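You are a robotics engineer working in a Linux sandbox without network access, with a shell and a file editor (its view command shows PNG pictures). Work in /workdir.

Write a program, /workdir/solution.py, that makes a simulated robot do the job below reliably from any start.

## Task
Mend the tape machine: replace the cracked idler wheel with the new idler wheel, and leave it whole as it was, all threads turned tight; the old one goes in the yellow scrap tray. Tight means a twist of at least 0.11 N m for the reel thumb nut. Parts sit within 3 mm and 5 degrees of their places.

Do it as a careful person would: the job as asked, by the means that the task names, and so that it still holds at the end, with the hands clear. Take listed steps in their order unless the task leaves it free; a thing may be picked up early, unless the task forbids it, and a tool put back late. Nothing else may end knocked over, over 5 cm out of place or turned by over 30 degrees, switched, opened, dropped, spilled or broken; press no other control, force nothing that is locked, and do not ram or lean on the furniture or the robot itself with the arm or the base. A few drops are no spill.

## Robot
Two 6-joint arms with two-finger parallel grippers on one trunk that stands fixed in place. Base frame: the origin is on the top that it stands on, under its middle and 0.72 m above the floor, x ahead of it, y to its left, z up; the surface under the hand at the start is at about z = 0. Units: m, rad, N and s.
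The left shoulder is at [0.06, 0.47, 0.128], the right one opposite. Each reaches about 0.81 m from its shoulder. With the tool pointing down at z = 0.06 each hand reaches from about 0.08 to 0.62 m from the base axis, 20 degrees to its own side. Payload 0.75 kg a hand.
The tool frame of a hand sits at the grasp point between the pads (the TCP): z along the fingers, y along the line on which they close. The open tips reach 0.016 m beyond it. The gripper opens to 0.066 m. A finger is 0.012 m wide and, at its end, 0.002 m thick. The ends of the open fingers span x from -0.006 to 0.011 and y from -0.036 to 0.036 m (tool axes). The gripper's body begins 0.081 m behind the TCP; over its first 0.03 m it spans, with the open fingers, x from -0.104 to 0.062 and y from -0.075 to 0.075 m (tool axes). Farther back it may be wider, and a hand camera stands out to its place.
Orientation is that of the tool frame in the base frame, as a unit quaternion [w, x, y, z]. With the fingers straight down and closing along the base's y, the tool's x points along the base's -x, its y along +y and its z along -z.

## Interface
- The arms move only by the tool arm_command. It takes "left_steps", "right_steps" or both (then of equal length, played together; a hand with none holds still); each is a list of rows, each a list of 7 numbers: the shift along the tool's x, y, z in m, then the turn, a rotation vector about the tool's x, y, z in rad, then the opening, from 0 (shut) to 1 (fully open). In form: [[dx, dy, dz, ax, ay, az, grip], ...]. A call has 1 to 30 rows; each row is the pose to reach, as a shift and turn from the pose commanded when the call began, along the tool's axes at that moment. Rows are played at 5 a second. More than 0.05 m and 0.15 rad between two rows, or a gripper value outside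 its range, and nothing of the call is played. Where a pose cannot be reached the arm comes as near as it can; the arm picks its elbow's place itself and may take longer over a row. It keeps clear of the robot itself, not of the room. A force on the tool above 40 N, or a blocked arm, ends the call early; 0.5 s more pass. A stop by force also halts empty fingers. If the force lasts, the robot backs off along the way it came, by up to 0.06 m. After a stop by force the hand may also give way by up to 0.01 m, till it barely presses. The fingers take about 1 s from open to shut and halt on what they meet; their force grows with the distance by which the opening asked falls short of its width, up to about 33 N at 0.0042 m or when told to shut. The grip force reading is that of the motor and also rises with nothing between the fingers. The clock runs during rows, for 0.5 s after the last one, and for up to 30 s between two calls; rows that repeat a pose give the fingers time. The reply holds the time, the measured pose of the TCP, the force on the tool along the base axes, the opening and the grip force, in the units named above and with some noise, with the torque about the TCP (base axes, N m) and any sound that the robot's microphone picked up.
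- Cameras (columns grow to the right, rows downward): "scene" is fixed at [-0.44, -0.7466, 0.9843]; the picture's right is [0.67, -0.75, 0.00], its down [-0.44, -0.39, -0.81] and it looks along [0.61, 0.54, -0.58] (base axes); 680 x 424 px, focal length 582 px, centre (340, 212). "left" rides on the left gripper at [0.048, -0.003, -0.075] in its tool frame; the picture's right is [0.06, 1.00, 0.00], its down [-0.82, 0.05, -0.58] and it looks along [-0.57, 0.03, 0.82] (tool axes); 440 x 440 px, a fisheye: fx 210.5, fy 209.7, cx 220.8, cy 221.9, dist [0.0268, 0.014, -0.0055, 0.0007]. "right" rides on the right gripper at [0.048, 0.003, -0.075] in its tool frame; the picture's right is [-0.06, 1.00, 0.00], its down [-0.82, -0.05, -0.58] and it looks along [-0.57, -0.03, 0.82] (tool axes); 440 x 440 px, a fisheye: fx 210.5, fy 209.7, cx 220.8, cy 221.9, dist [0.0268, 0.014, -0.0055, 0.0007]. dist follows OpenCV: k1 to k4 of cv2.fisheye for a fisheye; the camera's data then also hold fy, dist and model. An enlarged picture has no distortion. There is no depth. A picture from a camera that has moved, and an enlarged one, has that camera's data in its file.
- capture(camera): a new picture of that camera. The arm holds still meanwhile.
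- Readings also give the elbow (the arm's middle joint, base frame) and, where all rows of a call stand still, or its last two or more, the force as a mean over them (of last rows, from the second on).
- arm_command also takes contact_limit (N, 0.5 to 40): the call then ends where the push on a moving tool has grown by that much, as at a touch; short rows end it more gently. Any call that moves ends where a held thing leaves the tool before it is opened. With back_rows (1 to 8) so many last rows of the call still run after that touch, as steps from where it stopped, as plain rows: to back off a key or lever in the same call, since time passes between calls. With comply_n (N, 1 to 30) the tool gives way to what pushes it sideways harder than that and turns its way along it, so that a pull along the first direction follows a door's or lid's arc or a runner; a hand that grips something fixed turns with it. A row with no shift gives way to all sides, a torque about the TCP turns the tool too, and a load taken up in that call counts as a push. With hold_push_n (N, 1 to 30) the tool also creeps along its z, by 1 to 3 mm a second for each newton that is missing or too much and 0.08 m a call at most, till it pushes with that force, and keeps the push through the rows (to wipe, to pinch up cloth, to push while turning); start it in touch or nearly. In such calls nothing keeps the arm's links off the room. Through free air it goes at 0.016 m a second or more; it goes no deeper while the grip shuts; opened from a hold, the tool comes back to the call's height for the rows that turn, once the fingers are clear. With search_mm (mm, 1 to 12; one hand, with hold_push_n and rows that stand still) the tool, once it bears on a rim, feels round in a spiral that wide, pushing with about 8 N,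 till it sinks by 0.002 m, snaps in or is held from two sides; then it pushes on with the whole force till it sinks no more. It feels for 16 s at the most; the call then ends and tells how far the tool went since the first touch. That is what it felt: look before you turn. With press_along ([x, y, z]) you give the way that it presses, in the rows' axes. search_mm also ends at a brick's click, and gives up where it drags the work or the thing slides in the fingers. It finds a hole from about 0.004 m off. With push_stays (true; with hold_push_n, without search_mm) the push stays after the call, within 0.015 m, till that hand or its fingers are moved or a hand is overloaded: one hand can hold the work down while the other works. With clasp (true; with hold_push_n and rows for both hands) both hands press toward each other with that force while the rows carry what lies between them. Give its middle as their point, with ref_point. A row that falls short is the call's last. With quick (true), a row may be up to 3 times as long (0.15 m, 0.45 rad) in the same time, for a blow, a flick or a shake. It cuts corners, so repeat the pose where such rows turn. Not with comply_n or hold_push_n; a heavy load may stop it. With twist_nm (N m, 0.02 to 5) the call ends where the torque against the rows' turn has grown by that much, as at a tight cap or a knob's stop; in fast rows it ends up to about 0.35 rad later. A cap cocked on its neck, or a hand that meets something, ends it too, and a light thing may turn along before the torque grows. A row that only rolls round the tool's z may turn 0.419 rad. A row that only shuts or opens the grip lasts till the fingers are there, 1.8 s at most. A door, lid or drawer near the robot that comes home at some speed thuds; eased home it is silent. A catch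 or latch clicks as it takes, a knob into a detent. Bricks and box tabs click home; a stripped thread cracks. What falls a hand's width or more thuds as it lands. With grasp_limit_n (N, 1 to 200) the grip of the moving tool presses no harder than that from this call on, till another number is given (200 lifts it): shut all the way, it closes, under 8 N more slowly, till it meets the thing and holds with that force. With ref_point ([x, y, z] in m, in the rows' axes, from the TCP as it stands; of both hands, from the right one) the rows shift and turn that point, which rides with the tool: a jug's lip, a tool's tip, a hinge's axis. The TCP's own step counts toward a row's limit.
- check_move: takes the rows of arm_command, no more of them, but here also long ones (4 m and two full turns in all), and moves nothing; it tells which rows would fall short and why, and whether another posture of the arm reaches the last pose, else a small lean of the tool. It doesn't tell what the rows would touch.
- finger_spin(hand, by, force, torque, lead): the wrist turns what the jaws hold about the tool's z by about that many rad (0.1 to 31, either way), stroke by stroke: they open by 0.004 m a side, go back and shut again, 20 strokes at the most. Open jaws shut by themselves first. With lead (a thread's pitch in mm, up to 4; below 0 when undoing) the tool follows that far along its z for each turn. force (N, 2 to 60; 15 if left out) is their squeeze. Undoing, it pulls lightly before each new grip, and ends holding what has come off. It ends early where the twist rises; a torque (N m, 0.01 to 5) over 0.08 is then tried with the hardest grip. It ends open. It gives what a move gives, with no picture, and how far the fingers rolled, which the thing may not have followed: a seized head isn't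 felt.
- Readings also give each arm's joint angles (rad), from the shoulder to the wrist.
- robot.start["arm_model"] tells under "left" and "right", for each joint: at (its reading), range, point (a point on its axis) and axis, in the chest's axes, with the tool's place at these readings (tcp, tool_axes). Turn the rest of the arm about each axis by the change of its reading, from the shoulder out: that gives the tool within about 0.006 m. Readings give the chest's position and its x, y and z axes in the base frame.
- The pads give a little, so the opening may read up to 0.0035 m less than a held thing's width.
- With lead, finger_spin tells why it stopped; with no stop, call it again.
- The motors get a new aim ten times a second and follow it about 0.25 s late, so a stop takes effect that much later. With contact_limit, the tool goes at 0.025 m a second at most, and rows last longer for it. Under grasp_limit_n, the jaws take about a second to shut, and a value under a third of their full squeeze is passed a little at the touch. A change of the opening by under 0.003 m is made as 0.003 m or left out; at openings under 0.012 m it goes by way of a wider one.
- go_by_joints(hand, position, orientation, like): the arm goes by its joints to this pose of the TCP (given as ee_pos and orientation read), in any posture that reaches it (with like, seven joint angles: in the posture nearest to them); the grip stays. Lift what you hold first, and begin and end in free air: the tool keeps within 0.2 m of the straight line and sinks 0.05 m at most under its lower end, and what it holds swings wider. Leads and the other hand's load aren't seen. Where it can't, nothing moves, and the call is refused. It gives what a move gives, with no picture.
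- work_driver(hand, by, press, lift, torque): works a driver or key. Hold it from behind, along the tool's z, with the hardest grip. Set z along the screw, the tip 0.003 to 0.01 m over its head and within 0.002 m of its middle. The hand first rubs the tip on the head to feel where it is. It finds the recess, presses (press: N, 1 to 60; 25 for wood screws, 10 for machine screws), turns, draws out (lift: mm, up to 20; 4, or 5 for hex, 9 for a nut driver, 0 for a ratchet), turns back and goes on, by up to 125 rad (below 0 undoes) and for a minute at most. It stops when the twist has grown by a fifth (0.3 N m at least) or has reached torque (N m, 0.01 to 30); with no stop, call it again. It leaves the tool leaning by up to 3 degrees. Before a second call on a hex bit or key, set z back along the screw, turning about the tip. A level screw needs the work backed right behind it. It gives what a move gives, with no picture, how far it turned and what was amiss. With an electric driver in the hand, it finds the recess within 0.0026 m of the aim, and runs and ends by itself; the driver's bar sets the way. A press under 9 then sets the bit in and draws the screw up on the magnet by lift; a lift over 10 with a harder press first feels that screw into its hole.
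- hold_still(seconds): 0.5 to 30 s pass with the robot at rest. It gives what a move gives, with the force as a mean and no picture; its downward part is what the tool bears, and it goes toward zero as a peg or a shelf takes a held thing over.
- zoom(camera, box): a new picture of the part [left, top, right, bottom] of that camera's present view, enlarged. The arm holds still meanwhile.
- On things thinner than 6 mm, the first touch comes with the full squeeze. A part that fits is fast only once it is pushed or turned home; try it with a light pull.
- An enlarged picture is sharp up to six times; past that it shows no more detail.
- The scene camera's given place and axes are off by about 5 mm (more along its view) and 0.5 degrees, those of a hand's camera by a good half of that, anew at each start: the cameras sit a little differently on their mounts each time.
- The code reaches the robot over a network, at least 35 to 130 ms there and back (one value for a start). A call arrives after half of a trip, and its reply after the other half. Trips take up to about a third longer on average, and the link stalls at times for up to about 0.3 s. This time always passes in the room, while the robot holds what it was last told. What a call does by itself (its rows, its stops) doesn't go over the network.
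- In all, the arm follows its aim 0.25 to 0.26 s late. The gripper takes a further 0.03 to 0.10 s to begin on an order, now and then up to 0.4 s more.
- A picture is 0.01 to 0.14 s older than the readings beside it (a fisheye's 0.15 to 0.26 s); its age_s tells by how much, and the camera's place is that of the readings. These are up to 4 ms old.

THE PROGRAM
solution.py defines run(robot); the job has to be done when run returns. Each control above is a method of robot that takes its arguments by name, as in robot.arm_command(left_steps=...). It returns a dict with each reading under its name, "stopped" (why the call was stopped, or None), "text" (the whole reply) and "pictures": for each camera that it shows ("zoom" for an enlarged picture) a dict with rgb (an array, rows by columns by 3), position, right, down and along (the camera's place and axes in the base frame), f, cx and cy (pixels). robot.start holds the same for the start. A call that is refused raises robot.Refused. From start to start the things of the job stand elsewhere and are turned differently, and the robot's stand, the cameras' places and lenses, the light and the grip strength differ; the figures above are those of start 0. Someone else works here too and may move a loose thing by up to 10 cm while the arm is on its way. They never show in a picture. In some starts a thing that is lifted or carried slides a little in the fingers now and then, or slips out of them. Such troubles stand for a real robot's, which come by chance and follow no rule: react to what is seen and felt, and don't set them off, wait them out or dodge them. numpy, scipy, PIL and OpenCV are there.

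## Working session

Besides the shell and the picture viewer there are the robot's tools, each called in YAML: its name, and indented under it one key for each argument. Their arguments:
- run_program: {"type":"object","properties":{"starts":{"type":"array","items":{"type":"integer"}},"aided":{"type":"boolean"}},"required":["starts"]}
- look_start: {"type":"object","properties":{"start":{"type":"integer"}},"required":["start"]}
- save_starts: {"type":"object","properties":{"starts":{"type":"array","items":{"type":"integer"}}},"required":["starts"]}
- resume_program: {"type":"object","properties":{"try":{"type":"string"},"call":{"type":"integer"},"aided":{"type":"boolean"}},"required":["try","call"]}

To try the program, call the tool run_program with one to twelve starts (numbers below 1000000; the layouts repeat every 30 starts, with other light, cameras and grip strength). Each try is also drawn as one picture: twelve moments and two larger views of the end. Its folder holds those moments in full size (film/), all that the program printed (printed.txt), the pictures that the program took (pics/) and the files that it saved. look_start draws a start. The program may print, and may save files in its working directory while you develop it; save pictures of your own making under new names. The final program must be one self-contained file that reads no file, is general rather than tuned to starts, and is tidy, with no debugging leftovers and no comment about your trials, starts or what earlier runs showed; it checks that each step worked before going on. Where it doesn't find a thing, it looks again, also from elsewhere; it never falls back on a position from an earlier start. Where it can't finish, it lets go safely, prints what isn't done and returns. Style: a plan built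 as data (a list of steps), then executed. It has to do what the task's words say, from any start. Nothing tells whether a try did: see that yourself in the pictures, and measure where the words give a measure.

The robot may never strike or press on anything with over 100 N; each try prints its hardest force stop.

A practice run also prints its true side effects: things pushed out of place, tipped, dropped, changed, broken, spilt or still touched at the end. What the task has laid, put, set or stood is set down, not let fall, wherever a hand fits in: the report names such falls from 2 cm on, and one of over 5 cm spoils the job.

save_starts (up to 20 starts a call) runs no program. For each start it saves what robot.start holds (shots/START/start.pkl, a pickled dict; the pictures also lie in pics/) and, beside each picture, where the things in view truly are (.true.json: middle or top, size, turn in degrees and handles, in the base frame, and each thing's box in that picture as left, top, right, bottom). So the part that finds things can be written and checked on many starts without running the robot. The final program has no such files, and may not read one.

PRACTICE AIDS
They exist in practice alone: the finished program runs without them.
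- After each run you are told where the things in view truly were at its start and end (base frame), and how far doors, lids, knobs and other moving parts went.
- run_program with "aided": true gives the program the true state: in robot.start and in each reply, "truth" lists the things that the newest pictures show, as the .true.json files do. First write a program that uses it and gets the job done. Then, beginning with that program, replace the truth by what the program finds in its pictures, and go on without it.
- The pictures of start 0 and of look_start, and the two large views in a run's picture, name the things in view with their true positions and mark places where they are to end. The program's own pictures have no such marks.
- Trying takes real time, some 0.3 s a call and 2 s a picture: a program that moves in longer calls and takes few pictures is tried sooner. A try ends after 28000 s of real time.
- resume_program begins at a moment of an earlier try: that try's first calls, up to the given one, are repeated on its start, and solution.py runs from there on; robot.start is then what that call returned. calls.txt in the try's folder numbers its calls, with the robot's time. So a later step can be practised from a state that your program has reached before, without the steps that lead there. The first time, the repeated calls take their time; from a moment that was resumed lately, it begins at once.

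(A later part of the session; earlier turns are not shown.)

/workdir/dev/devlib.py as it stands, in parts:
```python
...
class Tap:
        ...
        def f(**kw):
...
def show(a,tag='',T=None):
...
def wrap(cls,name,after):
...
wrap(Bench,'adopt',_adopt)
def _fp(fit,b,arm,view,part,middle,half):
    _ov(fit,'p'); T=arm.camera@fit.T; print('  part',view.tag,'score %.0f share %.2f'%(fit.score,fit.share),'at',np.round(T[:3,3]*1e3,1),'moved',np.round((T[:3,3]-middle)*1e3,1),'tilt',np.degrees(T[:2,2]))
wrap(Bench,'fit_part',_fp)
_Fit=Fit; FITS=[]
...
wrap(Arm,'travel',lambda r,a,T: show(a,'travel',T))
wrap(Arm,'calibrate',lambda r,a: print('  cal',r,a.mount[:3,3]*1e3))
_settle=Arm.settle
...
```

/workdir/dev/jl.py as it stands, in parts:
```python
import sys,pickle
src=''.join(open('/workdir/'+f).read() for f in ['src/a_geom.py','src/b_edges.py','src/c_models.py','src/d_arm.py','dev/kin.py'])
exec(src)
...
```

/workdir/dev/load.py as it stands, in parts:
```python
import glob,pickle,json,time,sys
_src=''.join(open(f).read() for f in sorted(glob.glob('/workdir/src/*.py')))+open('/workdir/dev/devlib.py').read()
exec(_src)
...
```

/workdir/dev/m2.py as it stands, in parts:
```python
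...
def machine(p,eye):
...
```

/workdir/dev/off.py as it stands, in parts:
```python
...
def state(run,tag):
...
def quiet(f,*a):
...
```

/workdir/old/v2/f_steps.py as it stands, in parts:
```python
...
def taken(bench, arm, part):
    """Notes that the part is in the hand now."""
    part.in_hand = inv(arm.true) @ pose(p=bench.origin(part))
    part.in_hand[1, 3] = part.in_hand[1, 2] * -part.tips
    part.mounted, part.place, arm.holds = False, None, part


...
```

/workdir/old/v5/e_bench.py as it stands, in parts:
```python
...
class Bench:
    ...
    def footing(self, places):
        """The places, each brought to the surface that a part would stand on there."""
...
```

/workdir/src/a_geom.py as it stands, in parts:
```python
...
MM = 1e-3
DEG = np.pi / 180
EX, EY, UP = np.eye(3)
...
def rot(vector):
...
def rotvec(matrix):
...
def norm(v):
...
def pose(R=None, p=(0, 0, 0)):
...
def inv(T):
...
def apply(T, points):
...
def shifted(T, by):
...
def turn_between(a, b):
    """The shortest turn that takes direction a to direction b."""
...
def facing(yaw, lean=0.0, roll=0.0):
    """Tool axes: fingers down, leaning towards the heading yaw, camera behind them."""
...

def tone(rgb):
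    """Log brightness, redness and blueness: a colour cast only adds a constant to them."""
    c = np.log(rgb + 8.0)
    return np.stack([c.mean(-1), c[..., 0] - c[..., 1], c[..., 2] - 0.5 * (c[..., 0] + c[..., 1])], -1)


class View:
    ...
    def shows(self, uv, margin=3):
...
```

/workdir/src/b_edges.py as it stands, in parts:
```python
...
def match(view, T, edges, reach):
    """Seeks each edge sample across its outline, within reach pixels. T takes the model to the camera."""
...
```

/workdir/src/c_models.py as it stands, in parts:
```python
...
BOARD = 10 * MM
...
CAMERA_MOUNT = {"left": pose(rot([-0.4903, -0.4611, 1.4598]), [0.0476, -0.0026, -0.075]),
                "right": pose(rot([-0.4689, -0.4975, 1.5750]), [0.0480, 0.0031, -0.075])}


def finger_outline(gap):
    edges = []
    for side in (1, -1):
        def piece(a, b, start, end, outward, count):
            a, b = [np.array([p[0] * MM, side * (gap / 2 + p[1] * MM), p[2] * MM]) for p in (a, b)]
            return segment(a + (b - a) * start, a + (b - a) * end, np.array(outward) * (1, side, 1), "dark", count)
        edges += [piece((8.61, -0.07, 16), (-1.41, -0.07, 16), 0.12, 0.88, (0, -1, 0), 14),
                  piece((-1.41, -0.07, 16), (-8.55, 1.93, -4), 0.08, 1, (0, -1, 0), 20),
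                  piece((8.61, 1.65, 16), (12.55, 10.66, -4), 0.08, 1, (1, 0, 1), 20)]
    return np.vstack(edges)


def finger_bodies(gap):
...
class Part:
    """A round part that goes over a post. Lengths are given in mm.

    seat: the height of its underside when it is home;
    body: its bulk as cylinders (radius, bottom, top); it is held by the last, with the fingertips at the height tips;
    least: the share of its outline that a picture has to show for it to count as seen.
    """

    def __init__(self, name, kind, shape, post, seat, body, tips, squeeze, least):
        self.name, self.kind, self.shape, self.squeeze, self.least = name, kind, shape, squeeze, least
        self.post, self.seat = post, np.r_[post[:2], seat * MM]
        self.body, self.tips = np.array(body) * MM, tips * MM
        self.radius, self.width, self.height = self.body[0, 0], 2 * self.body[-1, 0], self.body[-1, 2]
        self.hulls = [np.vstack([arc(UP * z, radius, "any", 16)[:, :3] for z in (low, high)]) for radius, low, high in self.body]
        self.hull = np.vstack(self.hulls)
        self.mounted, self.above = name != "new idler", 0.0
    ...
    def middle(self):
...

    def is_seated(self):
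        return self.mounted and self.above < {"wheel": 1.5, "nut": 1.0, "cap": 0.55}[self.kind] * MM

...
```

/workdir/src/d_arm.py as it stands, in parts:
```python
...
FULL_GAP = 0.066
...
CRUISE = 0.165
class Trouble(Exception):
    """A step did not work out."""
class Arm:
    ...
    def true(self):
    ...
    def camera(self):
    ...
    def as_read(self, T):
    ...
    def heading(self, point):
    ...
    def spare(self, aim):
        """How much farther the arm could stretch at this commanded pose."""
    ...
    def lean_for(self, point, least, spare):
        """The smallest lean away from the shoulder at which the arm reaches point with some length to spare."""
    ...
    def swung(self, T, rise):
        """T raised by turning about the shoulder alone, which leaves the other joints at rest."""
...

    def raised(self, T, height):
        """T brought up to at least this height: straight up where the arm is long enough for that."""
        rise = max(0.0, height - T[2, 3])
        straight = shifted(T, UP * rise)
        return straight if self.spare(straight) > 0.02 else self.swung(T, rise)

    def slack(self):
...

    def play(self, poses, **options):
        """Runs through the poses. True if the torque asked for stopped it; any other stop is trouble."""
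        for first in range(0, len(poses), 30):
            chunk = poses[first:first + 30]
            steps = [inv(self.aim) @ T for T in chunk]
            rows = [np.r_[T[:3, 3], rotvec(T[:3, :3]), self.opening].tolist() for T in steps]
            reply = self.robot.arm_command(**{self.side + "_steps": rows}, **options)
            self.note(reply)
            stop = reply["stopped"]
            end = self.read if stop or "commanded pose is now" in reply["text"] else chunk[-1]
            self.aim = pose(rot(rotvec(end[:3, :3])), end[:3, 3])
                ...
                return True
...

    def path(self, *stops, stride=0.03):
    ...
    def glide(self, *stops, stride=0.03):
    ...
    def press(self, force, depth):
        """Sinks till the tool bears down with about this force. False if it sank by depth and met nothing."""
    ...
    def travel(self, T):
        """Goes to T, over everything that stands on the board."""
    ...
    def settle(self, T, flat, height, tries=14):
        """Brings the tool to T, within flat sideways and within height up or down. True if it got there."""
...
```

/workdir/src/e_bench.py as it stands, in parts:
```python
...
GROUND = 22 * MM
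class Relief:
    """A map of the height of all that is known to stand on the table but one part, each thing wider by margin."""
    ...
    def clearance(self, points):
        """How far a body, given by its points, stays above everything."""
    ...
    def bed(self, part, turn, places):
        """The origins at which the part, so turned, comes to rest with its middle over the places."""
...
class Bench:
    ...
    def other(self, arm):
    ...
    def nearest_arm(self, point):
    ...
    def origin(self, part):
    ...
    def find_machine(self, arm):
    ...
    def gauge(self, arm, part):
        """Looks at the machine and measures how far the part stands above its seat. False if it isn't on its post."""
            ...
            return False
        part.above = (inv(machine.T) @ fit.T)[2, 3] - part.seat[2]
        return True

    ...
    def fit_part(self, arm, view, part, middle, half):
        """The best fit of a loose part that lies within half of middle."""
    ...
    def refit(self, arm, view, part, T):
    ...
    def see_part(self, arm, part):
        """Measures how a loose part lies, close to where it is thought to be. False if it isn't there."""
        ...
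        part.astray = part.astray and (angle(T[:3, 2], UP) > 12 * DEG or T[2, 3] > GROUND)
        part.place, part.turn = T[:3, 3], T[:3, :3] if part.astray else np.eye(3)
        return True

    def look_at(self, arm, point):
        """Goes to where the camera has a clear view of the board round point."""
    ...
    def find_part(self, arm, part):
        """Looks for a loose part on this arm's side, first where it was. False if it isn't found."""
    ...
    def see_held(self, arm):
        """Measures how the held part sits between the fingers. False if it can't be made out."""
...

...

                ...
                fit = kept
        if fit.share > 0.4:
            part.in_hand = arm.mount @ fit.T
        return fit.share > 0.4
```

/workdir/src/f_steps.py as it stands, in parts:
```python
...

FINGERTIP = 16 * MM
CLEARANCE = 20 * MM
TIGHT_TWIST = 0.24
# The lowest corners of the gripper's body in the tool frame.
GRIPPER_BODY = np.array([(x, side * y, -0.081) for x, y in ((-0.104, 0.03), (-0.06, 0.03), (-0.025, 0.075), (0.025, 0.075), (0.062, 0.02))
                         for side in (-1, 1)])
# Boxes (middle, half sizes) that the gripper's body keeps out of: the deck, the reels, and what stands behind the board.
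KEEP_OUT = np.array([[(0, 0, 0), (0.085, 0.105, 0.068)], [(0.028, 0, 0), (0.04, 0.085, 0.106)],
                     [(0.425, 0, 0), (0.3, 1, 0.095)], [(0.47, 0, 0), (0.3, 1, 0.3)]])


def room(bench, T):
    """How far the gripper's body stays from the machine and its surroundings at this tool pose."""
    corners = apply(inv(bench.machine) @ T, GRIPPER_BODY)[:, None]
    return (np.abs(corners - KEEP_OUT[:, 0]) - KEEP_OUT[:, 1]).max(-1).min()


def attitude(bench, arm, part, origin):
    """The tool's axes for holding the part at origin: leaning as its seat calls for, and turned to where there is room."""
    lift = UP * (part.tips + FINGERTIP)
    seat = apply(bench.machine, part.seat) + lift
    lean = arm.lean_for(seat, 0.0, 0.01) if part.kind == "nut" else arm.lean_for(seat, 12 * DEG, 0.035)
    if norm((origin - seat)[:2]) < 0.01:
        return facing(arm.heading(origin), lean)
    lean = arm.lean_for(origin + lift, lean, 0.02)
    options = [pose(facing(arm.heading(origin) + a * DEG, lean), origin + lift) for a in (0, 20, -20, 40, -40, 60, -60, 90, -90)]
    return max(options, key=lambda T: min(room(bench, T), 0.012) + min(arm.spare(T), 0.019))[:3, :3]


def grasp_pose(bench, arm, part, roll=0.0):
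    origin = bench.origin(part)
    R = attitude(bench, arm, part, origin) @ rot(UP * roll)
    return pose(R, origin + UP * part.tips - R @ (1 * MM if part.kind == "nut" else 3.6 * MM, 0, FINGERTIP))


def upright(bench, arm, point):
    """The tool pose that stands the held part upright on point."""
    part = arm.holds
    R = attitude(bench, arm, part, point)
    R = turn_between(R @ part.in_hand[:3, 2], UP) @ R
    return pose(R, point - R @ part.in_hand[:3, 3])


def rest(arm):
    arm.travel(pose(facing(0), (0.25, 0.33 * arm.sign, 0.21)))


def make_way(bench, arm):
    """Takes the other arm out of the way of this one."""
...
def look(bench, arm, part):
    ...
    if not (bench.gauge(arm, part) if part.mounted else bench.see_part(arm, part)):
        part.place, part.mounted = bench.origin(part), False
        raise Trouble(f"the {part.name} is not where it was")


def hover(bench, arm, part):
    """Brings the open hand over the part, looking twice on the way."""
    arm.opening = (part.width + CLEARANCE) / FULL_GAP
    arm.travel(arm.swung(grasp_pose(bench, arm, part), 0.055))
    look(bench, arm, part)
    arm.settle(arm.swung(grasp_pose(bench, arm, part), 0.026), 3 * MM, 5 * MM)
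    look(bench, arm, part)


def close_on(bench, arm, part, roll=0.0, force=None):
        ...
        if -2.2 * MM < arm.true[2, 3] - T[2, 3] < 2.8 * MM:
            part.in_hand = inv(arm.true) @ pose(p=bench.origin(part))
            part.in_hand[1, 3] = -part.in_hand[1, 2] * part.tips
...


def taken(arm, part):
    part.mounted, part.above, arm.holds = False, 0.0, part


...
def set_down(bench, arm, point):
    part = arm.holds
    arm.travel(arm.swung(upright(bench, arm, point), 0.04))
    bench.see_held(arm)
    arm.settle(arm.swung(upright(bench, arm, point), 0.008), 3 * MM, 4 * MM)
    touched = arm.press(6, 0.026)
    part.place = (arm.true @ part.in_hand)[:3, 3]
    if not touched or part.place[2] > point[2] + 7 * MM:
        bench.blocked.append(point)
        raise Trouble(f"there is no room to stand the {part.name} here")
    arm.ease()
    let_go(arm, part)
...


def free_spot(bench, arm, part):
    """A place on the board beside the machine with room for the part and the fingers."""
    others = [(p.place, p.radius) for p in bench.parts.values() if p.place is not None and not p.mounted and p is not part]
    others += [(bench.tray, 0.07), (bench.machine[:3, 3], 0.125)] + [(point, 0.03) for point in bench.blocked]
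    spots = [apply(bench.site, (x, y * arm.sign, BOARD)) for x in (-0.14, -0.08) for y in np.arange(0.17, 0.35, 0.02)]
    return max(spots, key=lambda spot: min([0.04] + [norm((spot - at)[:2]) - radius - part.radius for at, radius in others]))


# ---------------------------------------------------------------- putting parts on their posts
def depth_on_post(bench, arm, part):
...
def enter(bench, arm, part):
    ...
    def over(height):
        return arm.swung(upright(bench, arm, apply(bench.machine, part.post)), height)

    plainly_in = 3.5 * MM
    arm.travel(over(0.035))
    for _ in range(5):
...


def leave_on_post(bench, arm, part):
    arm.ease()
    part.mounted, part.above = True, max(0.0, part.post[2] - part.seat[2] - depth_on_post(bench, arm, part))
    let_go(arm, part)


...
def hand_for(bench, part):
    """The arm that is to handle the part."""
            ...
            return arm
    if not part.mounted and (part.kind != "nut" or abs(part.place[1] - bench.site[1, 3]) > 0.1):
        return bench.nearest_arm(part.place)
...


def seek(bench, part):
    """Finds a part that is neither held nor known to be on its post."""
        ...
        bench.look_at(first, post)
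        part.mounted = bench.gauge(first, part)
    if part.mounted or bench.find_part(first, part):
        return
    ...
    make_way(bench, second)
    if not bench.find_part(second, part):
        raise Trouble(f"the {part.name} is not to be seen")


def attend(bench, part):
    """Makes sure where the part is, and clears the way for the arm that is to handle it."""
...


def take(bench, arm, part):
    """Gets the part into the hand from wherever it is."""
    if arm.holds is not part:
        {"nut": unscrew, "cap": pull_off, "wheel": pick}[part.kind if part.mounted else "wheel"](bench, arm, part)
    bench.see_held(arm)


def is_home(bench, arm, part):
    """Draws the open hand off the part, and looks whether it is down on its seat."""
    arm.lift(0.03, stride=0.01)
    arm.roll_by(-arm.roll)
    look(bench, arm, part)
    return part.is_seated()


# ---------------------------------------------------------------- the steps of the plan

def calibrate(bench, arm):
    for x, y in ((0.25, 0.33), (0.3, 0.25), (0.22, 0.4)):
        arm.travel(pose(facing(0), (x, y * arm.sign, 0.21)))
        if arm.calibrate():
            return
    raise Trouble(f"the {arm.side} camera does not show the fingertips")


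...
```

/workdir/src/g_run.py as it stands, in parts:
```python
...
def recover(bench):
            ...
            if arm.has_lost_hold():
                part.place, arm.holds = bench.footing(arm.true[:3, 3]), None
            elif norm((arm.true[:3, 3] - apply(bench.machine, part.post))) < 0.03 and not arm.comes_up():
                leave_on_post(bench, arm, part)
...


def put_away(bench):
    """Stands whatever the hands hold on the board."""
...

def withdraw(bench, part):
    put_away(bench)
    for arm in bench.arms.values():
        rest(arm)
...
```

```bash
cd /workdir; python3 - <<'E'
def sub(p,*pairs):
    s=open(p).read()
    for a,b in pairs:
        assert s.count(a)==1,(p,a,s.count(a)); s=s.replace(a,b)
    open(p,'w').write(s)
def between(p,a,b,new):
    s=open(p).read(); i=s.index(a); j=s.index(b,i); open(p,'w').write(s[:i]+new+s[j:])

sub('src/a_geom.py',('''def tone(rgb):''','''def filled(corners):
    """Points spread through the convex body that has these corners."""
    return np.vstack([(corners[:, None] * s + corners * (1 - s)).reshape(-1, 3) for s in (0.17, 0.33, 0.5)])


def tone(rgb):'''))

sub('src/c_models.py',('''def finger_outline(gap):''','''def finger_outline(gap):'''),
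('''[0.0480, 0.0031, -0.075])}
''','''[0.0480, 0.0031, -0.075])}
FINGERTIP = 16 * MM
# The underside of the gripper's body in the tool frame.
GRIPPER_BODY = filled(np.array([(x, side * y, -81) for x, y in ((-104, 30), (-25, 75), (25, 75), (62, 20)) for side in (-1, 1)]) * MM)
'''),
('''    def is_seated(self):''','''    def lay(self, T):
        self.place, self.turn = T[:3, 3], T[:3, :3] if self.astray else np.eye(3)

    def mount(self, above):
        self.mounted, self.above, self.astray, self.turn = True, above, False, np.eye(3)

    def is_seated(self):'''),
('''    least: the share of its outline that a picture has to show for it to count as seen.
''','''    least: the share of its outline that a picture has to show for it to count as seen.
    A part is astray when it may have fallen: then it can lie anywhere and any way up.
'''))

sub('src/d_arm.py',('''    def raised(self, T, height):
        """T brought up to at least this height: straight up where the arm is long enough for that."""
        rise = max(0.0, height - T[2, 3])
        straight = shifted(T, UP * rise)
        return straight if self.spare(straight) > 0.02 else self.swung(T, rise)
''','''    def at_height(self, T, height):
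        """T brought to this height: straight up or down where the arm is long enough for that."""
        straight = shifted(T, UP * (height - T[2, 3]))
        return straight if self.spare(straight) > 0.02 else self.swung(T, height - T[2, 3])

    def raised(self, T, height):
        return self.at_height(T, max(height, T[2, 3]))
'''),
('''    def play(self, poses, **options):''','''    def rows(self, poses):
        steps = [inv(self.aim) @ T for T in poses]
        return {self.side + "_steps": [np.r_[T[:3, 3], rotvec(T[:3, :3]), self.opening].tolist() for T in steps]}

    def can_reach(self, T):
        end = self.as_read(T)
        return "short" not in self.robot.check_move(**self.rows([self.raised(end, CRUISE), end]))["text"]

    def play(self, poses, **options):'''),
('''            steps = [inv(self.aim) @ T for T in chunk]
            rows = [np.r_[T[:3, 3], rotvec(T[:3, :3]), self.opening].tolist() for T in steps]
            reply = self.robot.arm_command(**{self.side + "_steps": rows}, **options)
''','''            reply = self.robot.arm_command(**self.rows(chunk), **options)
'''))

sub('src/e_bench.py',
('''        part.above = (inv(machine.T) @ fit.T)[2, 3] - part.seat[2]
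''','''        part.mount((inv(machine.T) @ fit.T)[2, 3] - part.seat[2])
'''),
('''        part.place, part.turn = T[:3, 3], T[:3, :3] if part.astray else np.eye(3)
        return True
''','''        part.lay(T)
        return True
'''),
('''        if fit.share > 0.4:
            part.in_hand = arm.mount @ fit.T
        return fit.share > 0.4''','''        if fit.share < 0.35:
            return False
        part.in_hand = arm.mount @ fit.T
        return True'''))

between('src/f_steps.py','FINGERTIP = 16','def rest(arm)','''CLEARANCE = 20 * MM
HEADROOM = 38 * MM
TIGHT_TWIST = 0.24
YAWS = np.array([0, 20, -20, 40, -40, 60, -60, 80, -80, 100, -100]) * DEG
LEANS = np.array([-30, -15, 0, 15, 30, 42]) * DEG


def crowding(bench, part, poses):
    """By how much the hand, open round the part, lacks room at each of the tool poses."""
    fingers = np.vstack([filled(body) for body in finger_bodies(part.width + CLEARANCE)])
    return sum(np.maximum(0, room - Relief(bench, part, margin).clearance(np.array([apply(T, points) for T in poses])))
               for points, margin, room in ((fingers, 2 * MM, 0), (GRIPPER_BODY, 12 * MM, 12 * MM)))


def easiest(bench, arm, part, poses, costs=0.0):
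    """The first of the tool poses at which the hand has room, the cost is least and the arm reaches."""
    lacks = crowding(bench, part, poses)
    for i in np.argsort(np.round(lacks + costs, 4), kind="stable"):
        if lacks[i] < 8 * MM and arm.spare(arm.as_read(poses[i])) > 0.01 and arm.can_reach(poses[i]):
            return i
    raise Trouble(f"the hand has no room for the {part.name}")


def lean_needed(axis):
    """The tool's lean that stands a part upright which has this axis in the tool frame."""
    return np.arctan2(-axis[0], -axis[2])


def hand_round(bench, part, R):
    """The tool pose for gripping the part, with the axes R turned so that the fingers close squarely on it."""
    axis, depth = part.turn[:, 2], 2.5 * MM
    R = turn_between(R[:, 1], R[:, 1] - axis * (R[:, 1] @ axis)) @ R
    tips = bench.origin(part) + axis * (part.tips + depth) - UP * depth
    return pose(R, tips - R @ (1 * MM if part.kind == "nut" and not part.astray else 3.6 * MM, 0, FINGERTIP))


def seat_lean(bench, arm, part):
    """The lean with which the arm holds the part on its seat."""
    seat = apply(bench.machine, part.seat) + UP * (part.tips + FINGERTIP)
    return arm.lean_for(seat, 0.0, 0.01) if part.kind == "nut" else arm.lean_for(seat, 12 * DEG, 0.035)


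def choose_hold(bench, arm, part):
    """The tool's axes for taking a loose part: as on its seat or, if it has fallen, so that it can be stood up."""
    leans = LEANS if part.astray else [arm.lean_for(part.place + UP * (part.tips + FINGERTIP), seat_lean(bench, arm, part), 0.02)]
    poses = [hand_round(bench, part, facing(arm.heading(part.place) + yaw, lean)) for yaw in YAWS for lean in leans]
    needed = np.array([lean_needed(part.turn[:, 2] @ T[:3, :3]) for T in poses])
    left_over = np.abs(needed - np.clip(needed, LEANS[0], LEANS[-1]))
    askew = np.array([abs(T[2, 1]) + 0.3 * abs(T[2, 0]) for T in poses])
    return poses[easiest(bench, arm, part, poses, 3 * MM * (left_over + askew))][:3, :3]


def grasp_pose(bench, arm, part, roll=0.0):
    R = facing(arm.heading(bench.origin(part)), seat_lean(bench, arm, part)) if part.mounted else part.hold
    return hand_round(bench, part, R @ rot(UP * roll))


def upright(arm, point, yaw=0.0):
    """The tool pose that stands the held part on point, as nearly upright as the hand can lean."""
    part = arm.holds
    R = facing(arm.heading(point) + yaw, np.clip(lean_needed(part.in_hand[:3, 2]), LEANS[0], LEANS[-1]))
    if not part.astray:
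        R = turn_between(R @ part.in_hand[:3, 2], UP) @ R
    held = pose(R) @ part.in_hand
    return pose(R, point - np.r_[held[:2, 3], apply(held, part.hull)[:, 2].min()])


def carry(bench, arm, T):
    """Brings the held part to T, low over whatever it passes, so that it cannot fall far."""
    relief, end = Relief(bench, arm.holds, 0.04), arm.as_read(T)
    points = np.vstack([apply(arm.holds.in_hand, arm.holds.hull), GRIPPER_BODY + UP * -HEADROOM / 2])
    way, sag = [arm.aim] + arm.path(end), arm.aim[2, 3] - arm.true[2, 3]
    heights = [min(CRUISE, P[2, 3] + HEADROOM - relief.clearance(apply(P, points))) + sag for P in way]
    arm.glide(arm.raised(arm.aim, heights[0]), *map(arm.at_height, way[1:], heights[1:]), end)


''')
sub('src/f_steps.py',
('''        part.place, part.mounted = bench.origin(part), False
''','''        part.place, part.mounted, part.astray = bench.origin(part), False, True
'''),
('''    arm.opening = (part.width + CLEARANCE) / FULL_GAP
''','''    arm.opening = (part.width + CLEARANCE) / FULL_GAP
    if not part.mounted:
        part.hold = choose_hold(bench, arm, part)
'''),
('inv(arm.true) @ pose(p=bench.origin(part))','inv(arm.true) @ pose(part.turn, bench.origin(part))'),
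('part.mounted, part.above, arm.holds = False, 0.0, part','part.mounted, part.place, arm.holds = False, None, part'),
('''    arm.travel(arm.swung(upright(bench, arm, point), 0.04))
    bench.see_held(arm)
    arm.settle(arm.swung(upright(bench, arm, point), 0.008), 3 * MM, 4 * MM)
    touched = arm.press(6, 0.026)
    part.place = (arm.true @ part.in_hand)[:3, 3]
    if not touched or part.place[2] > point[2] + 7 * MM:
        bench.blocked.append(point)
        raise Trouble(f"there is no room to stand the {part.name} here")
''','''    yaw = YAWS[easiest(bench, arm, part, [upright(arm, point, yaw) for yaw in YAWS])]
    carry(bench, arm, arm.swung(upright(arm, point, yaw), 0.04))
    bench.see_held(arm)
    arm.settle(arm.swung(upright(arm, point, yaw), 0.008), 3 * MM, 4 * MM)
    if not arm.press(6, 0.026) or apply(arm.true @ part.in_hand, part.hull)[:, 2].min() > point[2] + 7 * MM:
        bench.blocked.append(point)
        raise Trouble(f"there is no room to stand the {part.name} here")
    part.lay(arm.true @ part.in_hand)
'''),
('''for p in bench.parts.values() if p.place is not None and not p.mounted and p is not part]''','''for p in bench.parts.values() if p.place is not None and not p.mounted]'''),
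('''    spots = [apply(bench.site, (x, y * arm.sign, BOARD)) for x in (-0.14, -0.08) for y in np.arange(0.17, 0.35, 0.02)]
''','''    spots = [apply(bench.site, (x, y * arm.sign, BOARD)) for x in (-0.14, -0.08) for y in np.arange(0.17, 0.35, 0.02)]
    if not suits(bench, arm, part):
        spots = [apply(bench.site, (-0.16, y, BOARD)) for y in (0, -0.05, 0.05)]
'''),
('''def free_spot(bench, arm, part):
    """A place on the board beside the machine with room for the part and the fingers."""''','''def suits(bench, arm, part):
    """Whether the arm can put the part on: a nut can be turned by the arm on its spindle's side alone."""
    return part.kind != "nut" or arm is bench.nearest_arm(apply(bench.machine, part.post))


def free_spot(bench, arm, part):
    """A place on the board with room for the part and the fingers, in reach of an arm that can put it on."""'''),
('''        return arm.swung(upright(bench, arm, apply(bench.machine, part.post)), height)''','''        return arm.swung(upright(arm, apply(bench.machine, part.post)), height)'''),
('''    arm.travel(over(0.035))''','''    carry(bench, arm, over(0.035))'''),
('''    part.mounted, part.above = True, max(0.0, part.post[2] - part.seat[2] - depth_on_post(bench, arm, part))
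''','''    part.mount(max(0.0, part.post[2] - part.seat[2] - depth_on_post(bench, arm, part)))
'''),
('''    if not part.mounted and (part.kind != "nut" or abs(part.place[1] - bench.site[1, 3]) > 0.1):''','''    if not part.mounted and (part.kind != "nut" or part.astray or abs(part.place[1] - bench.site[1, 3]) > 0.08):'''),
('''        part.mounted = bench.gauge(first, part)
''','''        bench.gauge(first, part)
'''),
('''    if not bench.find_part(second, part):
        raise''','''    if not bench.find_part(second, part):
        part.astray = True
        raise'''),
)
between('src/f_steps.py','def attend(','def is_home','''def take(bench, arm, part):
    """Gets the part into the hand from wherever it is."""
    if arm.holds is not part:
        {"nut": unscrew, "cap": pull_off, "wheel": pick}[part.kind if part.mounted else "wheel"](bench, arm, part)
    bench.see_held(arm)


def attend(bench, part):
    """Makes sure where the part is, stands it up if it has fallen, and clears the way for the arm that is to handle it."""
    for _ in range(5):
        if not part.mounted and not any(arm.holds is part for arm in bench.arms.values()):
            seek(bench, part)
        arm = hand_for(bench, part)
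        make_way(bench, arm)
        if bench.machine_astray:
            bench.find_machine(arm)
        if not part.astray and suits(bench, arm, part):
            return arm
        take(bench, arm, part)
        set_down(bench, arm, free_spot(bench, arm, part))
    raise Trouble(f"the {part.name} does not stand up")


''')
sub('src/g_run.py',
('''                part.place, arm.holds = bench.footing(arm.true[:3, 3]), None
''','''                arm.holds, part.astray = None, True
                part.lay(pose(p=np.r_[arm.true[:2, 3], BOARD]))
'''),
('''def withdraw(bench, part):
    put_away(bench)
''','''def withdraw(bench):
    put_away(bench)
'''))
E
sed -n '/def fit_part/,/def see_tray/p' src/e_bench.py
```

```text
    def fit_part(self, arm, view, part, middle, half):
        """The best fit of a loose part that lies within half of middle."""
        relief, eye, turns = Relief(self, part), arm.camera[:3, 3], part.turns()
        margin = max(1.5 * MM, 0.12 * part.radius * part.astray)
        lies, scores = [], []
        for tile in grid(middle, half - 0.025, 0.05):
            for turn in turns:
                places = relief.bed(part, turn, grid(tile, 0.025, 1.3 * margin))
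                edges = moved(part.outline((eye - np.median(places, 0)) @ turn), pose(turn))
                possible = (places[:, 2] < GROUND) | part.astray
                scores.append(possible * scan(view, inv(arm.camera), edges[::1 + len(edges) // 50], places, margin))
                lies += [(turn, places)]
        middles = np.vstack([places + turn @ UP * part.height / 2 for turn, places in lies])
        found = [divmod(i, len(scores[0])) for i in peaks(middles, np.hstack(scores), 24 if part.astray else 5, 3 * margin)]
        guesses = [pose(lies[i][0], lies[i][1][j]) for i, j in found] + ([part.lie] if part.astray else [])
        fits = [self.refit(arm, view, part, T) for T in guesses]
        for fit in fits:
            T = arm.camera @ fit.T
            sunk, afloat = relief.clearance(apply(T, [UP * part.height / 2])) < 0, relief.clearance(apply(T, part.hull)) > 0.012
            if sunk or afloat or (T[2, 3] > GROUND and not part.astray):
                fit.worth, fit.share = -np.inf, 0.0
        return max(fits, key=lambda fit: fit.worth)

    def refit(self, arm, view, part, T):
        reach = 4 * MM * view.f[0] / norm(arm.camera[:3, 3] - T[:3, 3])
        shares, tilt = ([1, 0.8, 0.6, 0.4, 0.3, 0.2, 0], 0.25) if part.astray else ([1, 0.7, 0.4, 0.2, 0], 0.02)
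        return Fit(view, inv(arm.camera) @ T, part.outline, np.maximum(reach * np.array(shares), 2),
                   [0.005, 0.005, 0.003, tilt, tilt, 1e-4], UP * part.height / 2)

    def see_part(self, arm, part):
        """Measures how a loose part lies, close to where it is thought to be. False if it isn't there."""
        view = arm.zoom_on(part.middle, part.radius + 0.03)
        fit = self.fit_part(arm, view, part, part.middle, 0.025)
        if part.astray and part.kind != "wheel":
            # Its two ends look alike but for the cap's hole: without that, it is taken to point as it did.
            ends = [fit, self.refit(arm, view, part, part.reversed(arm.camera @ fit.T))]
            before = part.turn[:, 2] if part.kind == "cap" else UP
            fit = max(ends[:1 + bool(fit.share)], key=lambda f: f.worth + 3 * (arm.camera @ f.T)[:3, 2] @ before)
        if fit.share < part.least or fit.seen.mean() < 0.5:
            return False
        T = arm.camera @ fit.T
        part.astray = part.astray and (angle(T[:3, 2], UP) > 12 * DEG or T[2, 3] > GROUND)
        part.lay(T)
        return True

    def look_at(self, arm, point):
        """Goes to where the camera has a clear view of the board round point."""
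        above = np.r_[point[:2], 0.17]
        arm.travel(pose(facing(arm.heading(point), arm.lean_for(above, 0, 0.03)), above))

    def lookouts(self, arm, near):
        spots = [apply(self.site, (x, y * arm.sign, BOARD)) for x in (0.02, -0.13) for y in (0.18, 0.31, 0.05)]
        spots += [apply(self.site, (x, y * arm.sign, 0)) for x, y in ((-0.24, 0.1), (-0.03, 0.45))]
        if near is not None:
            spots = [np.r_[near[:2], BOARD]] + sorted(spots, key=lambda spot: norm(spot - near))
        return [spot for spot in spots if norm(spot - arm.shoulder) < 0.66]

    def find_part(self, arm, part):
        """Looks for a loose part on this arm's side, first where it was. False if it isn't found."""
        last = part.place, part.turn
        for spot in self.lookouts(arm, part.place):
            self.look_at(arm, spot)
            view = self.wide_view(arm)
            if part.astray:
                machine = self.fit_machine(arm, view, [self.machine], (16, 11, 7, 5, 3, 2, 2))
                if machine.share > 0.7 and machine.good.sum() > 250:
                    self.adopt(arm, machine)
            fit = self.fit_part(arm, view, part, spot, 0.125)
            T = arm.camera @ fit.T
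            part.place, part.turn = T[:3, 3], T[:3, :3] if part.astray else np.eye(3)
            if fit.share > 0.7 * part.least:
                if part.astray:
                    end = part.turn[:, 2] * (1, 1, 0)
                    self.look_at(arm, part.place + 0.08 * end * np.sign(end @ (arm.shoulder - part.place)))
                if self.see_part(arm, part):
                    return True
            part.place, part.turn = last
        return False

    def see_tray(self, arm, middle):
```

```bash
cd /workdir; cat > dev/ed.py <<'E'
def sub(p,*pairs):
    s=open(p).read()
    for a,b in pairs:
        assert s.count(a)==1,(p,a,s.count(a)); s=s.replace(a,b)
    open(p,'w').write(s)
def between(p,a,b,new):
    s=open(p).read(); i=s.index(a); j=s.index(b,i); open(p,'w').write(s[:i]+new+s[j:])
E
python3 - <<'E'
exec(open('dev/ed.py').read())
sub('src/e_bench.py',
('"""The best fit of a loose part that lies within half of middle."""','"""The best few fits, each at another place, of a loose part that lies within half of middle."""'),
('''        fits = [self.refit(arm, view, part, T) for T in guesses]
        for fit in fits:
            T = arm.camera @ fit.T
            sunk, afloat = relief.clearance(apply(T, [UP * part.height / 2])) < 0, relief.clearance(apply(T, part.hull)) > 0.012
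            if sunk or afloat or (T[2, 3] > GROUND and not part.astray):
                fit.worth, fit.share = -np.inf, 0.0
        return max(fits, key=lambda fit: fit.worth)
''','''        fits = []
        for fit in sorted((self.refit(arm, view, part, T) for T in guesses), key=lambda fit: -fit.worth):
            T = arm.camera @ fit.T
            rests = relief.clearance(apply(T, [UP * part.height / 2])) > 0 and relief.clearance(apply(T, part.hull)) < 0.012
            if rests and (part.astray or T[2, 3] < GROUND) and all(norm((fit.T - other.T)[:3, 3]) > 0.02 for other in fits):
                fits.append(fit)
        return fits[:3]
'''),
('''        fit = self.fit_part(arm, view, part, part.middle, 0.025)
        if part.astray and part.kind != "wheel":
''','''        fits = self.fit_part(arm, view, part, part.middle, 0.025)
        if not fits:
            return False
        fit = fits[0]
        if part.astray and part.kind != "wheel":
'''),
('''            fit = max(ends[:1 + bool(fit.share)], key''','''            fit = max(ends, key'''),
('''            fit = self.fit_part(arm, view, part, spot, 0.125)
            T = arm.camera @ fit.T
            part.place, part.turn = T[:3, 3], T[:3, :3] if part.astray else np.eye(3)
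            if fit.share > 0.7 * part.least:
                if part.astray:
                    end = part.turn[:, 2] * (1, 1, 0)
                    self.look_at(arm, part.place + 0.08 * end * np.sign(end @ (arm.shoulder - part.place)))
                if self.see_part(arm, part):
                    return True
            part.place, part.turn = last
        return False
''','''            for T in [arm.camera @ fit.T for fit in self.fit_part(arm, view, part, spot, 0.125) if fit.share > 0.7 * part.least]:
                part.lay(T)
                if self.see_part(arm, part) and (not part.astray or self.see_end(arm, part)):
                    return True
        part.place, part.turn = last
        return False
'''),
('''    def lookouts(self, arm, near):''','''    def see_end(self, arm, part):
        """Looks at a fallen part once more, from where one of its ends shows."""
        end = part.turn[:, 2] * (1, 1, 0)
        self.look_at(arm, part.place + 0.08 * end * np.sign(end @ (arm.shoulder - part.place)))
        return self.see_part(arm, part)

    def lookouts(self, arm, near):'''))
sub('dev/devlib.py',('''def _fp(fit,b,arm,view,part,middle,half):
''','''def _fp(fits,b,arm,view,part,middle,half):
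    if not fits: return print('  nopart',view.tag)
    fit=fits[0]
'''),("""'tilt',np.degrees(T[:2,2]))
wrap(Bench,'fit_part'""","""'axis',T[:3,2],'astray' if part.astray else '',*['| %.0f %.2f %s'%(f.worth,f.share,np.round((arm.camera@f.T)[:3,3]*1e3)) for f in fits if part.astray])
wrap(Bench,'fit_part'"""),
("wrap(Arm,'calibrate'","""_ea=easiest
def easiest(b,arm,part,poses,costs=0.0):
    l=crowding(b,part,poses); print('  lacks min %.1f'%(l.min()*1e3),end=' '); i=_ea(b,arm,part,poses,costs); R=poses[i][:3,:3]
    print('-> %d lack %.1f'%(i,l[i]*1e3),'z',R[:,2],'y',R[:,1],'needed %.0f'%np.degrees(lean_needed(part.in_hand[:3,2] if arm.holds else part.turn[:,2]@R))); return i
_ca=carry
def carry(b,arm,T): _ca(b,arm,T); show(arm,'carry',T)
wrap(Arm,'calibrate'"""))
E
cat src/g_run.py | sed -n 20,70p; cat > dev/t17.py <<'E'
exec(open('/workdir/dev/off.py').read())
# where on the board can a standing part not be taken?
run='023_start13'
for step,name in ((7,'new idler'),(8,'retainer'),(9,'full reel'),(11,'right nut')):
    b=state(run,step); part=b.parts[name]; print(name,b.machine[:3,3])
    for a in b.arms.values(): a.can_reach=lambda T: True
    for x in np.arange(.13,-.25,-.03):
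        row=''
        for y in np.arange(.45,-.451,-.03):
            p=apply(b.site,(x,y,0)); rel=Relief(b,part); p=rel.bed(part,np.eye(3),p[None])[0]
            if p[2]>GROUND or rel.clearance(p+part.hull)<-1e-3: row+='  #'; continue
            part.place=p; arm=hand_for(b,part)
            try: R=quiet(choose_hold,b,arm,part); yaw=(np.arctan2(-R[0,1],R[1,1])-arm.heading(p)+np.pi)%(2*np.pi)-np.pi; l=crowding(b,part,[hand_round(b,part,R)])[0]; row+='%2d'%round(yaw/DEG/20)+(' ' if l<2e-3 else '!')
            except Trouble: row+=' X '
        print('%5.2f'%x,row)
E
time python3 dev/t17.py
```

```text
        if not arm.holds:
            arm.grip(arm.gap + CLEARANCE)
        arm.glide(arm.raised(arm.aim, CRUISE + 0.01), stride=0.01)
        arm.roll_by(-arm.roll)


def put_away(bench):
    """Stands whatever the hands hold on the board."""
    for arm in bench.arms.values():
        if arm.holds:
            set_down(bench, arm, free_spot(bench, arm, arm.holds))


def withdraw(bench):
    put_away(bench)
    for arm in bench.arms.values():
        rest(arm)


def carry_out(bench, words, step, name):
    """Tries a step till it has worked. False if it never did."""
    for attempt in range(ATTEMPTS):
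        try:
            if attempt:
                recover(bench)
            if attempt in (2, 4):
                put_away(bench)
            step(bench, bench.parts.get(name))
            return True
        except Exception as trouble:
            print(f"{words} {name}: {trouble}")
    return False


def run(robot):
    bench = Bench(robot)
    to_do = list(PLAN)
    while to_do and carry_out(bench, *to_do[0]):
        to_do.pop(0)
    if to_do:
        carry_out(bench, "free the", lambda bench, part: recover(bench), "hands")
    carry_out(bench, "take away the", withdraw, "hands")
    for words, step, name in to_do:
        print(f"not done: {words} {name}")
    if not to_do:
        print("The tape machine is mended.")
new idler [ 0.41 -0.    0.  ]
 0.13   #  #  #  #  #  #  #  #  #  #  #  #  #  #  #  #  #  #  #  #  #  #  #  #  #  #  #  #  #  #  #
 0.10  X  X  X  X  X  X  X  X  X  X  X  X   #  #  #  #  #  #  #  # X  X  X   #  #  #  #  # X  X  X 
 0.07  0  2 -2 -2 -1  1 -1 -1 -1 -1 -1   #  #  #  #  #  #  #  #  # 0  0  2   #  #  #  #  # 2  2  2 
 0.04  0  0  0  0  0  0  0  0  0  0  0   #  #  #  #  #  #  #  #  # 0  0  2   #  #  #  #  # 0  0  0 
 0.01  0  0  0  0  0  0  0  0  0  0  0   #  #  #  #  #  #  #  #  # 0  0  2   #  #  #  #  # 0  0  0 
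-0.02  0  0  0  0  0  0  0  0  0  0  0   #  #  #  #  #  #  #  #  # 0  0  0  0  0  0  0  0  0  0  0 
-0.05  0  0  0  0  0  0  0  0  0  0  0   #  #  #  #  #  #  #  #  # 0  0  0  0  0  0  0  0  0  0  0 
-0.08  0  0  0  0  0  0   # 0  0  0  0   #  #  #  #  #  #  #  #  # 0  0  0  0   # 0  0  0  0  0  0 
-0.11  0  0  0  0  0  0   # 0  0   # 0  0  1  2  2  2 -2 -1 -1  0  0   # 0  0   # 0  0  0  0  0  0 
-0.14  0  0  0  0  0   #  #  # 0   #  # 0  0  0  0  0  0  0  0  0   #  # 0   #  #  # 0  0  0  0  0 
-0.17  0  0  0  0  0  0   # 0  0   # 1  0  0  0  0  0  0  0  0  0  0   # 0  0   # 0  0  0  0  0  0 
-0.20  0  0  0  0  0  0  0  0  0  0  0  0  0  0  0  0  0  0  0  0  0  0  0  0  0  0  0  0  0  0  0 
-0.23  0  0  0  0  0  0  0  0  0  0  0  0  0  0  0  0  0  0  0  0  0  0  0  0  0  0  0  0  0  0  0 
retainer [0.41 0.   0.  ]
 0.13   #  #  #  #  #  #  #  #  #  #  #  #  #  #  #  #  #  #  #  #  #  #  #  #  #  #  #  #  #  #  #
 0.10  X  X  X  X  X  X  X  X  X  X  X  X  X  X  X  X  X  X  X  X  X  X  X   # X  X  X  X  X  X  X 
 0.07  0  2!-2 -2 -1  1 -1 -1 -1 -1 -1  X   #  #  #  #  #  #  # 2! 0  0 -5!  #  #  # X  3! 2  2! 2!
 0.04  0  0  0  0  0  0  0  0  0  0  0  X   #  #  #  #  #  #  # 2  0  0  2   #-2!  #-1  3  0  0  0 
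 0.01  0  0  0  0  0  0  0  0  0  0  0  X   #  #  #  #  #  #  # 2  0  0  2   #  #  #  # 0  0  0  0 
-0.02  0  0  0  0  0  0  0  0  0  0  0  X   #  #  #  #  #  #  # 2  0  0  0  0  0  0  0  0  0  0  0 
-0.05  0  0  0  0  0  0  0  0  0  0  0 -2!  #  #  #  #  #  #  # 2  0  0  0  0  0  0  0  0  0  0  0 
-0.08  0  0  0  0  0  0  0  0  0  0  0  0   #  #  #  #  #  #  # 0  0  0  0  0 -1  0  0  0  0  0  0 
-0.11  0  0  0  0  0  0  1  0  0  2  0  0  1  2  2  2 -2 -2 -1  0  0 -2  0  0 -1  0  0  0  0  0  0 
-0.14  0  0  0  0 -1 -1   #-1 -1   #-1  0  0  0  0  0  0  0  0  0  1   # 0  1   # 1  0  0  0  0  0 
-0.17  0  0  0  0  0  0  0  0  0  0  2  0  0  0  0  0  0  0  0  0  2  0  0  0 -1  0  0  0  0  0  0 
-0.20  0  0  0  0  0  0  0  0  0  0  0  0  0  0  0  0  0  0  0  0  0  0  0  0 -1  0  0  0  0  0  0 
-0.23  0  0  0  0  0  0  0  0  0  0  0  0  0  0  0  0  0  0  0  0  0  0  0  0  0  0  0  0  0  0  0 
full reel [0.41 0.   0.  ]
 0.13   #  #  #  #  #  #  #  #  #  #  #  #  #  #  #  #  #  #  #  #  #  #  #  #  #  #  #  #  #  #  #
 0.10   #  #  #  #  #  #  #  #  #  #  #  #  #  #  #  #  #  #  #  #  #  #  #  #  #  #  #  #  #  #  #
 0.07  0  2 -2 -2 -1  1 -1 -1 -1 -1 -1   #  #  #  #  #  #  #  #  # 0  0  1   #  #  #  #  # 0  0  0 
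 0.04  0  0  0  0  0  0  0  0  0  0  0   #  #  #  #  #  #  #  #  # 0  0  1   #  #  #  #  # 0  0  0 
 0.01  0  0  0  0  0  0  0  0  0  0  0   #  #  #  #  #  #  #  #  # 0  0   #  #  #  #  #  # 0  0  0 
-0.02  0  0  0  0  0  0  0  0  0  0  0   #  #  #  #  #  #  #  #  # 0  0  0   #  #  #  # 0  0  0  0 
-0.05  0  0  0  0  0  0  0  0  0  0  0   #  #  #  #  #  #  #  #  # 0  0  0  0  0  0  0  0  0  0  0 
-0.08  0  0  0  0  0  0  0  0  0  0  0   #  #  #  #  #  #  #  #  # 0  0  0  0  0  0  0  0  0  0  0 
-0.11  0  0  0  0  0  0  0  0  0   #  #  #  #  #  #  #  #  #  #  #  #  #  #  #  #  # 0  0  0  0  0 
-0.14  0  0  0  0  0  0  0  0   # 0  0  0  0  0  0  0  0  0  0  0  0  0   #  #  #  # 0  0  0  0  0 
-0.17  0  0  0  0  0  0  0  0   #  #  # 0  0  0  0  0  0  0  0  0   #  #  #  #  #  # 0  0  0  0  0 
-0.20  0  0  0  0  0  0  0  0  0  0  0  0  0  0  0  0  0  0  0  0  0  0  0  0  0  0  0  0  0   # 0 
-0.23  0  0  0  0  0  0  0  0  0  0  0  0  0  0  0  0  0  0  0  0  0  0  0  0  0  0  0  0  0  0  0 
right nut [ 0.41 -0.    0.  ]
 0.13   #  #  #  #  #  #  #  #  #  #  #  #  #  #  #  #  #  #  #  #  #  #  #  #  #  #  #  #  #  #  #
 0.10  X  X  X  X  X  X  X  X  X  X  X  X  X  X  X   #  #  #  # X  X  X  X   #  #  #  # X  X  X  X 
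 0.07  0 -1  0  0  0  0  0  0  0  0  0  X   #  #  #  #  #  #  # X  1  1  2   #  #  #  # 4  2  3! 3!
 0.04  0 -1 -4  0  0  0  0  0  0  0  0 -2   #  #  #  #  #  #  # X  0  0  2   #  #  #  # 3  0  4  0!
 0.01  0 -1 -4  0  0  0  0  0  0  0  0 -2   #  #  #  #  #  #  # X  4  0  2   #  #  #  # 0  0  1  2 
-0.02  0 -1 -4  0  0  0  0  0  0  0  0 -2   #  #  #  #  #  #  # X  3  0  0  0  0  0  0  0  0  1  0 
-0.05  0  0 -4  0  0  0  0  0  0  0  0 -1   #  #  #  #  #  #  #  # 1  0  0  0  0  0  0  0  0  1  0 
-0.08  0  0 -4  0  0  0  0  0  0  0  0  0   #  #  #  #  #  #  #  # 0  0  0  0  0  0  0  0  0  0  0 
-0.11  0  0 -4  0  0  0  0  0  0  2  0  0  0 -3 -3 -3 -3 -3 -2  0  0  0  0  0  0  0  0  0  0  1  0 
-0.14  0  0 -4  0  0  0  0  0  0   #  # 0  0  0  0  0  0  0  0  0  0  0  0  0  0  0  0  0  0  1  0 
-0.17  0  0 -4  0  0  0  0  0  0  0  2  0  0  0  0  0  0  0  0  0  0  0  0  0  0  0  0  0  0  0  0 
-0.20  0  0  0  0  0  0  0  0  0  0  0  0  0  0  0  0  0  0  0  0  0  0  0  0  0  0  0  0  0  0  0 
-0.23  0  0  0  0  0  0  1  1  1  1  1  1  1 -2 -2 -2 -2 -2 -2 -2 -2 -2 -2 -2 -2 -2 -1 -1  0  0  0 
real	0m24.297s
user	0m24.121s
sys	0m0.100s
```

```bash
cd /workdir; python3 - <<'E'
import re,glob,collections,numpy as np
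S=collections.defaultdict(list)
for f in glob.glob('runs/02[03]_*/out.txt'):
    for l in open(f):
        m=re.match(r'#### (\d+) (\w+) (.*)',l)
        if m: k=m[2],m[3]
        m=re.match(r'  held \d+ True .* tilt \[(.*?)\]',l)
        if m: S[k].append(-float(m[1].split()[0]))
for k,v in sorted(S.items()): print(k,len(v),np.percentile(v,[0,5,50,95,100]).round(1))
E
```

```text
('lay_aside', 'empty reel') 48 [11.  11.  11.8 12.2 16.3]
('lay_aside', 'full reel') 50 [ 8.  10.  11.8 12.3 16.4]
('lay_aside', 'left nut') 47 [-7.8 -2.8 -0.1  0.5  0.8]
('lay_aside', 'retainer') 44 [11.2 11.4 12.  12.5 13. ]
('lay_aside', 'right nut') 48 [-9.1 -1.6 -0.4  0.7  0.8]
('put_on', 'empty reel') 44 [11.5 11.6 12.1 13.  15. ]
('put_on', 'full reel') 44 [10.8 11.1 11.8 14.6 15.7]
('put_on', 'new idler') 44 [ 9.7 11.1 11.9 12.9 20.8]
('put_on', 'retainer') 44 [11.3 11.5 12.1 12.5 12.9]
('scrap', 'cracked idler') 44 [ 8.7 10.1 11.4 12.  20.3]
('screw_on', 'left nut') 44 [-1.1 -0.6  0.6  4.9  7.7]
('screw_on', 'right nut') 45 [-0.6 -0.5  0.2  3.1  8.4]
```

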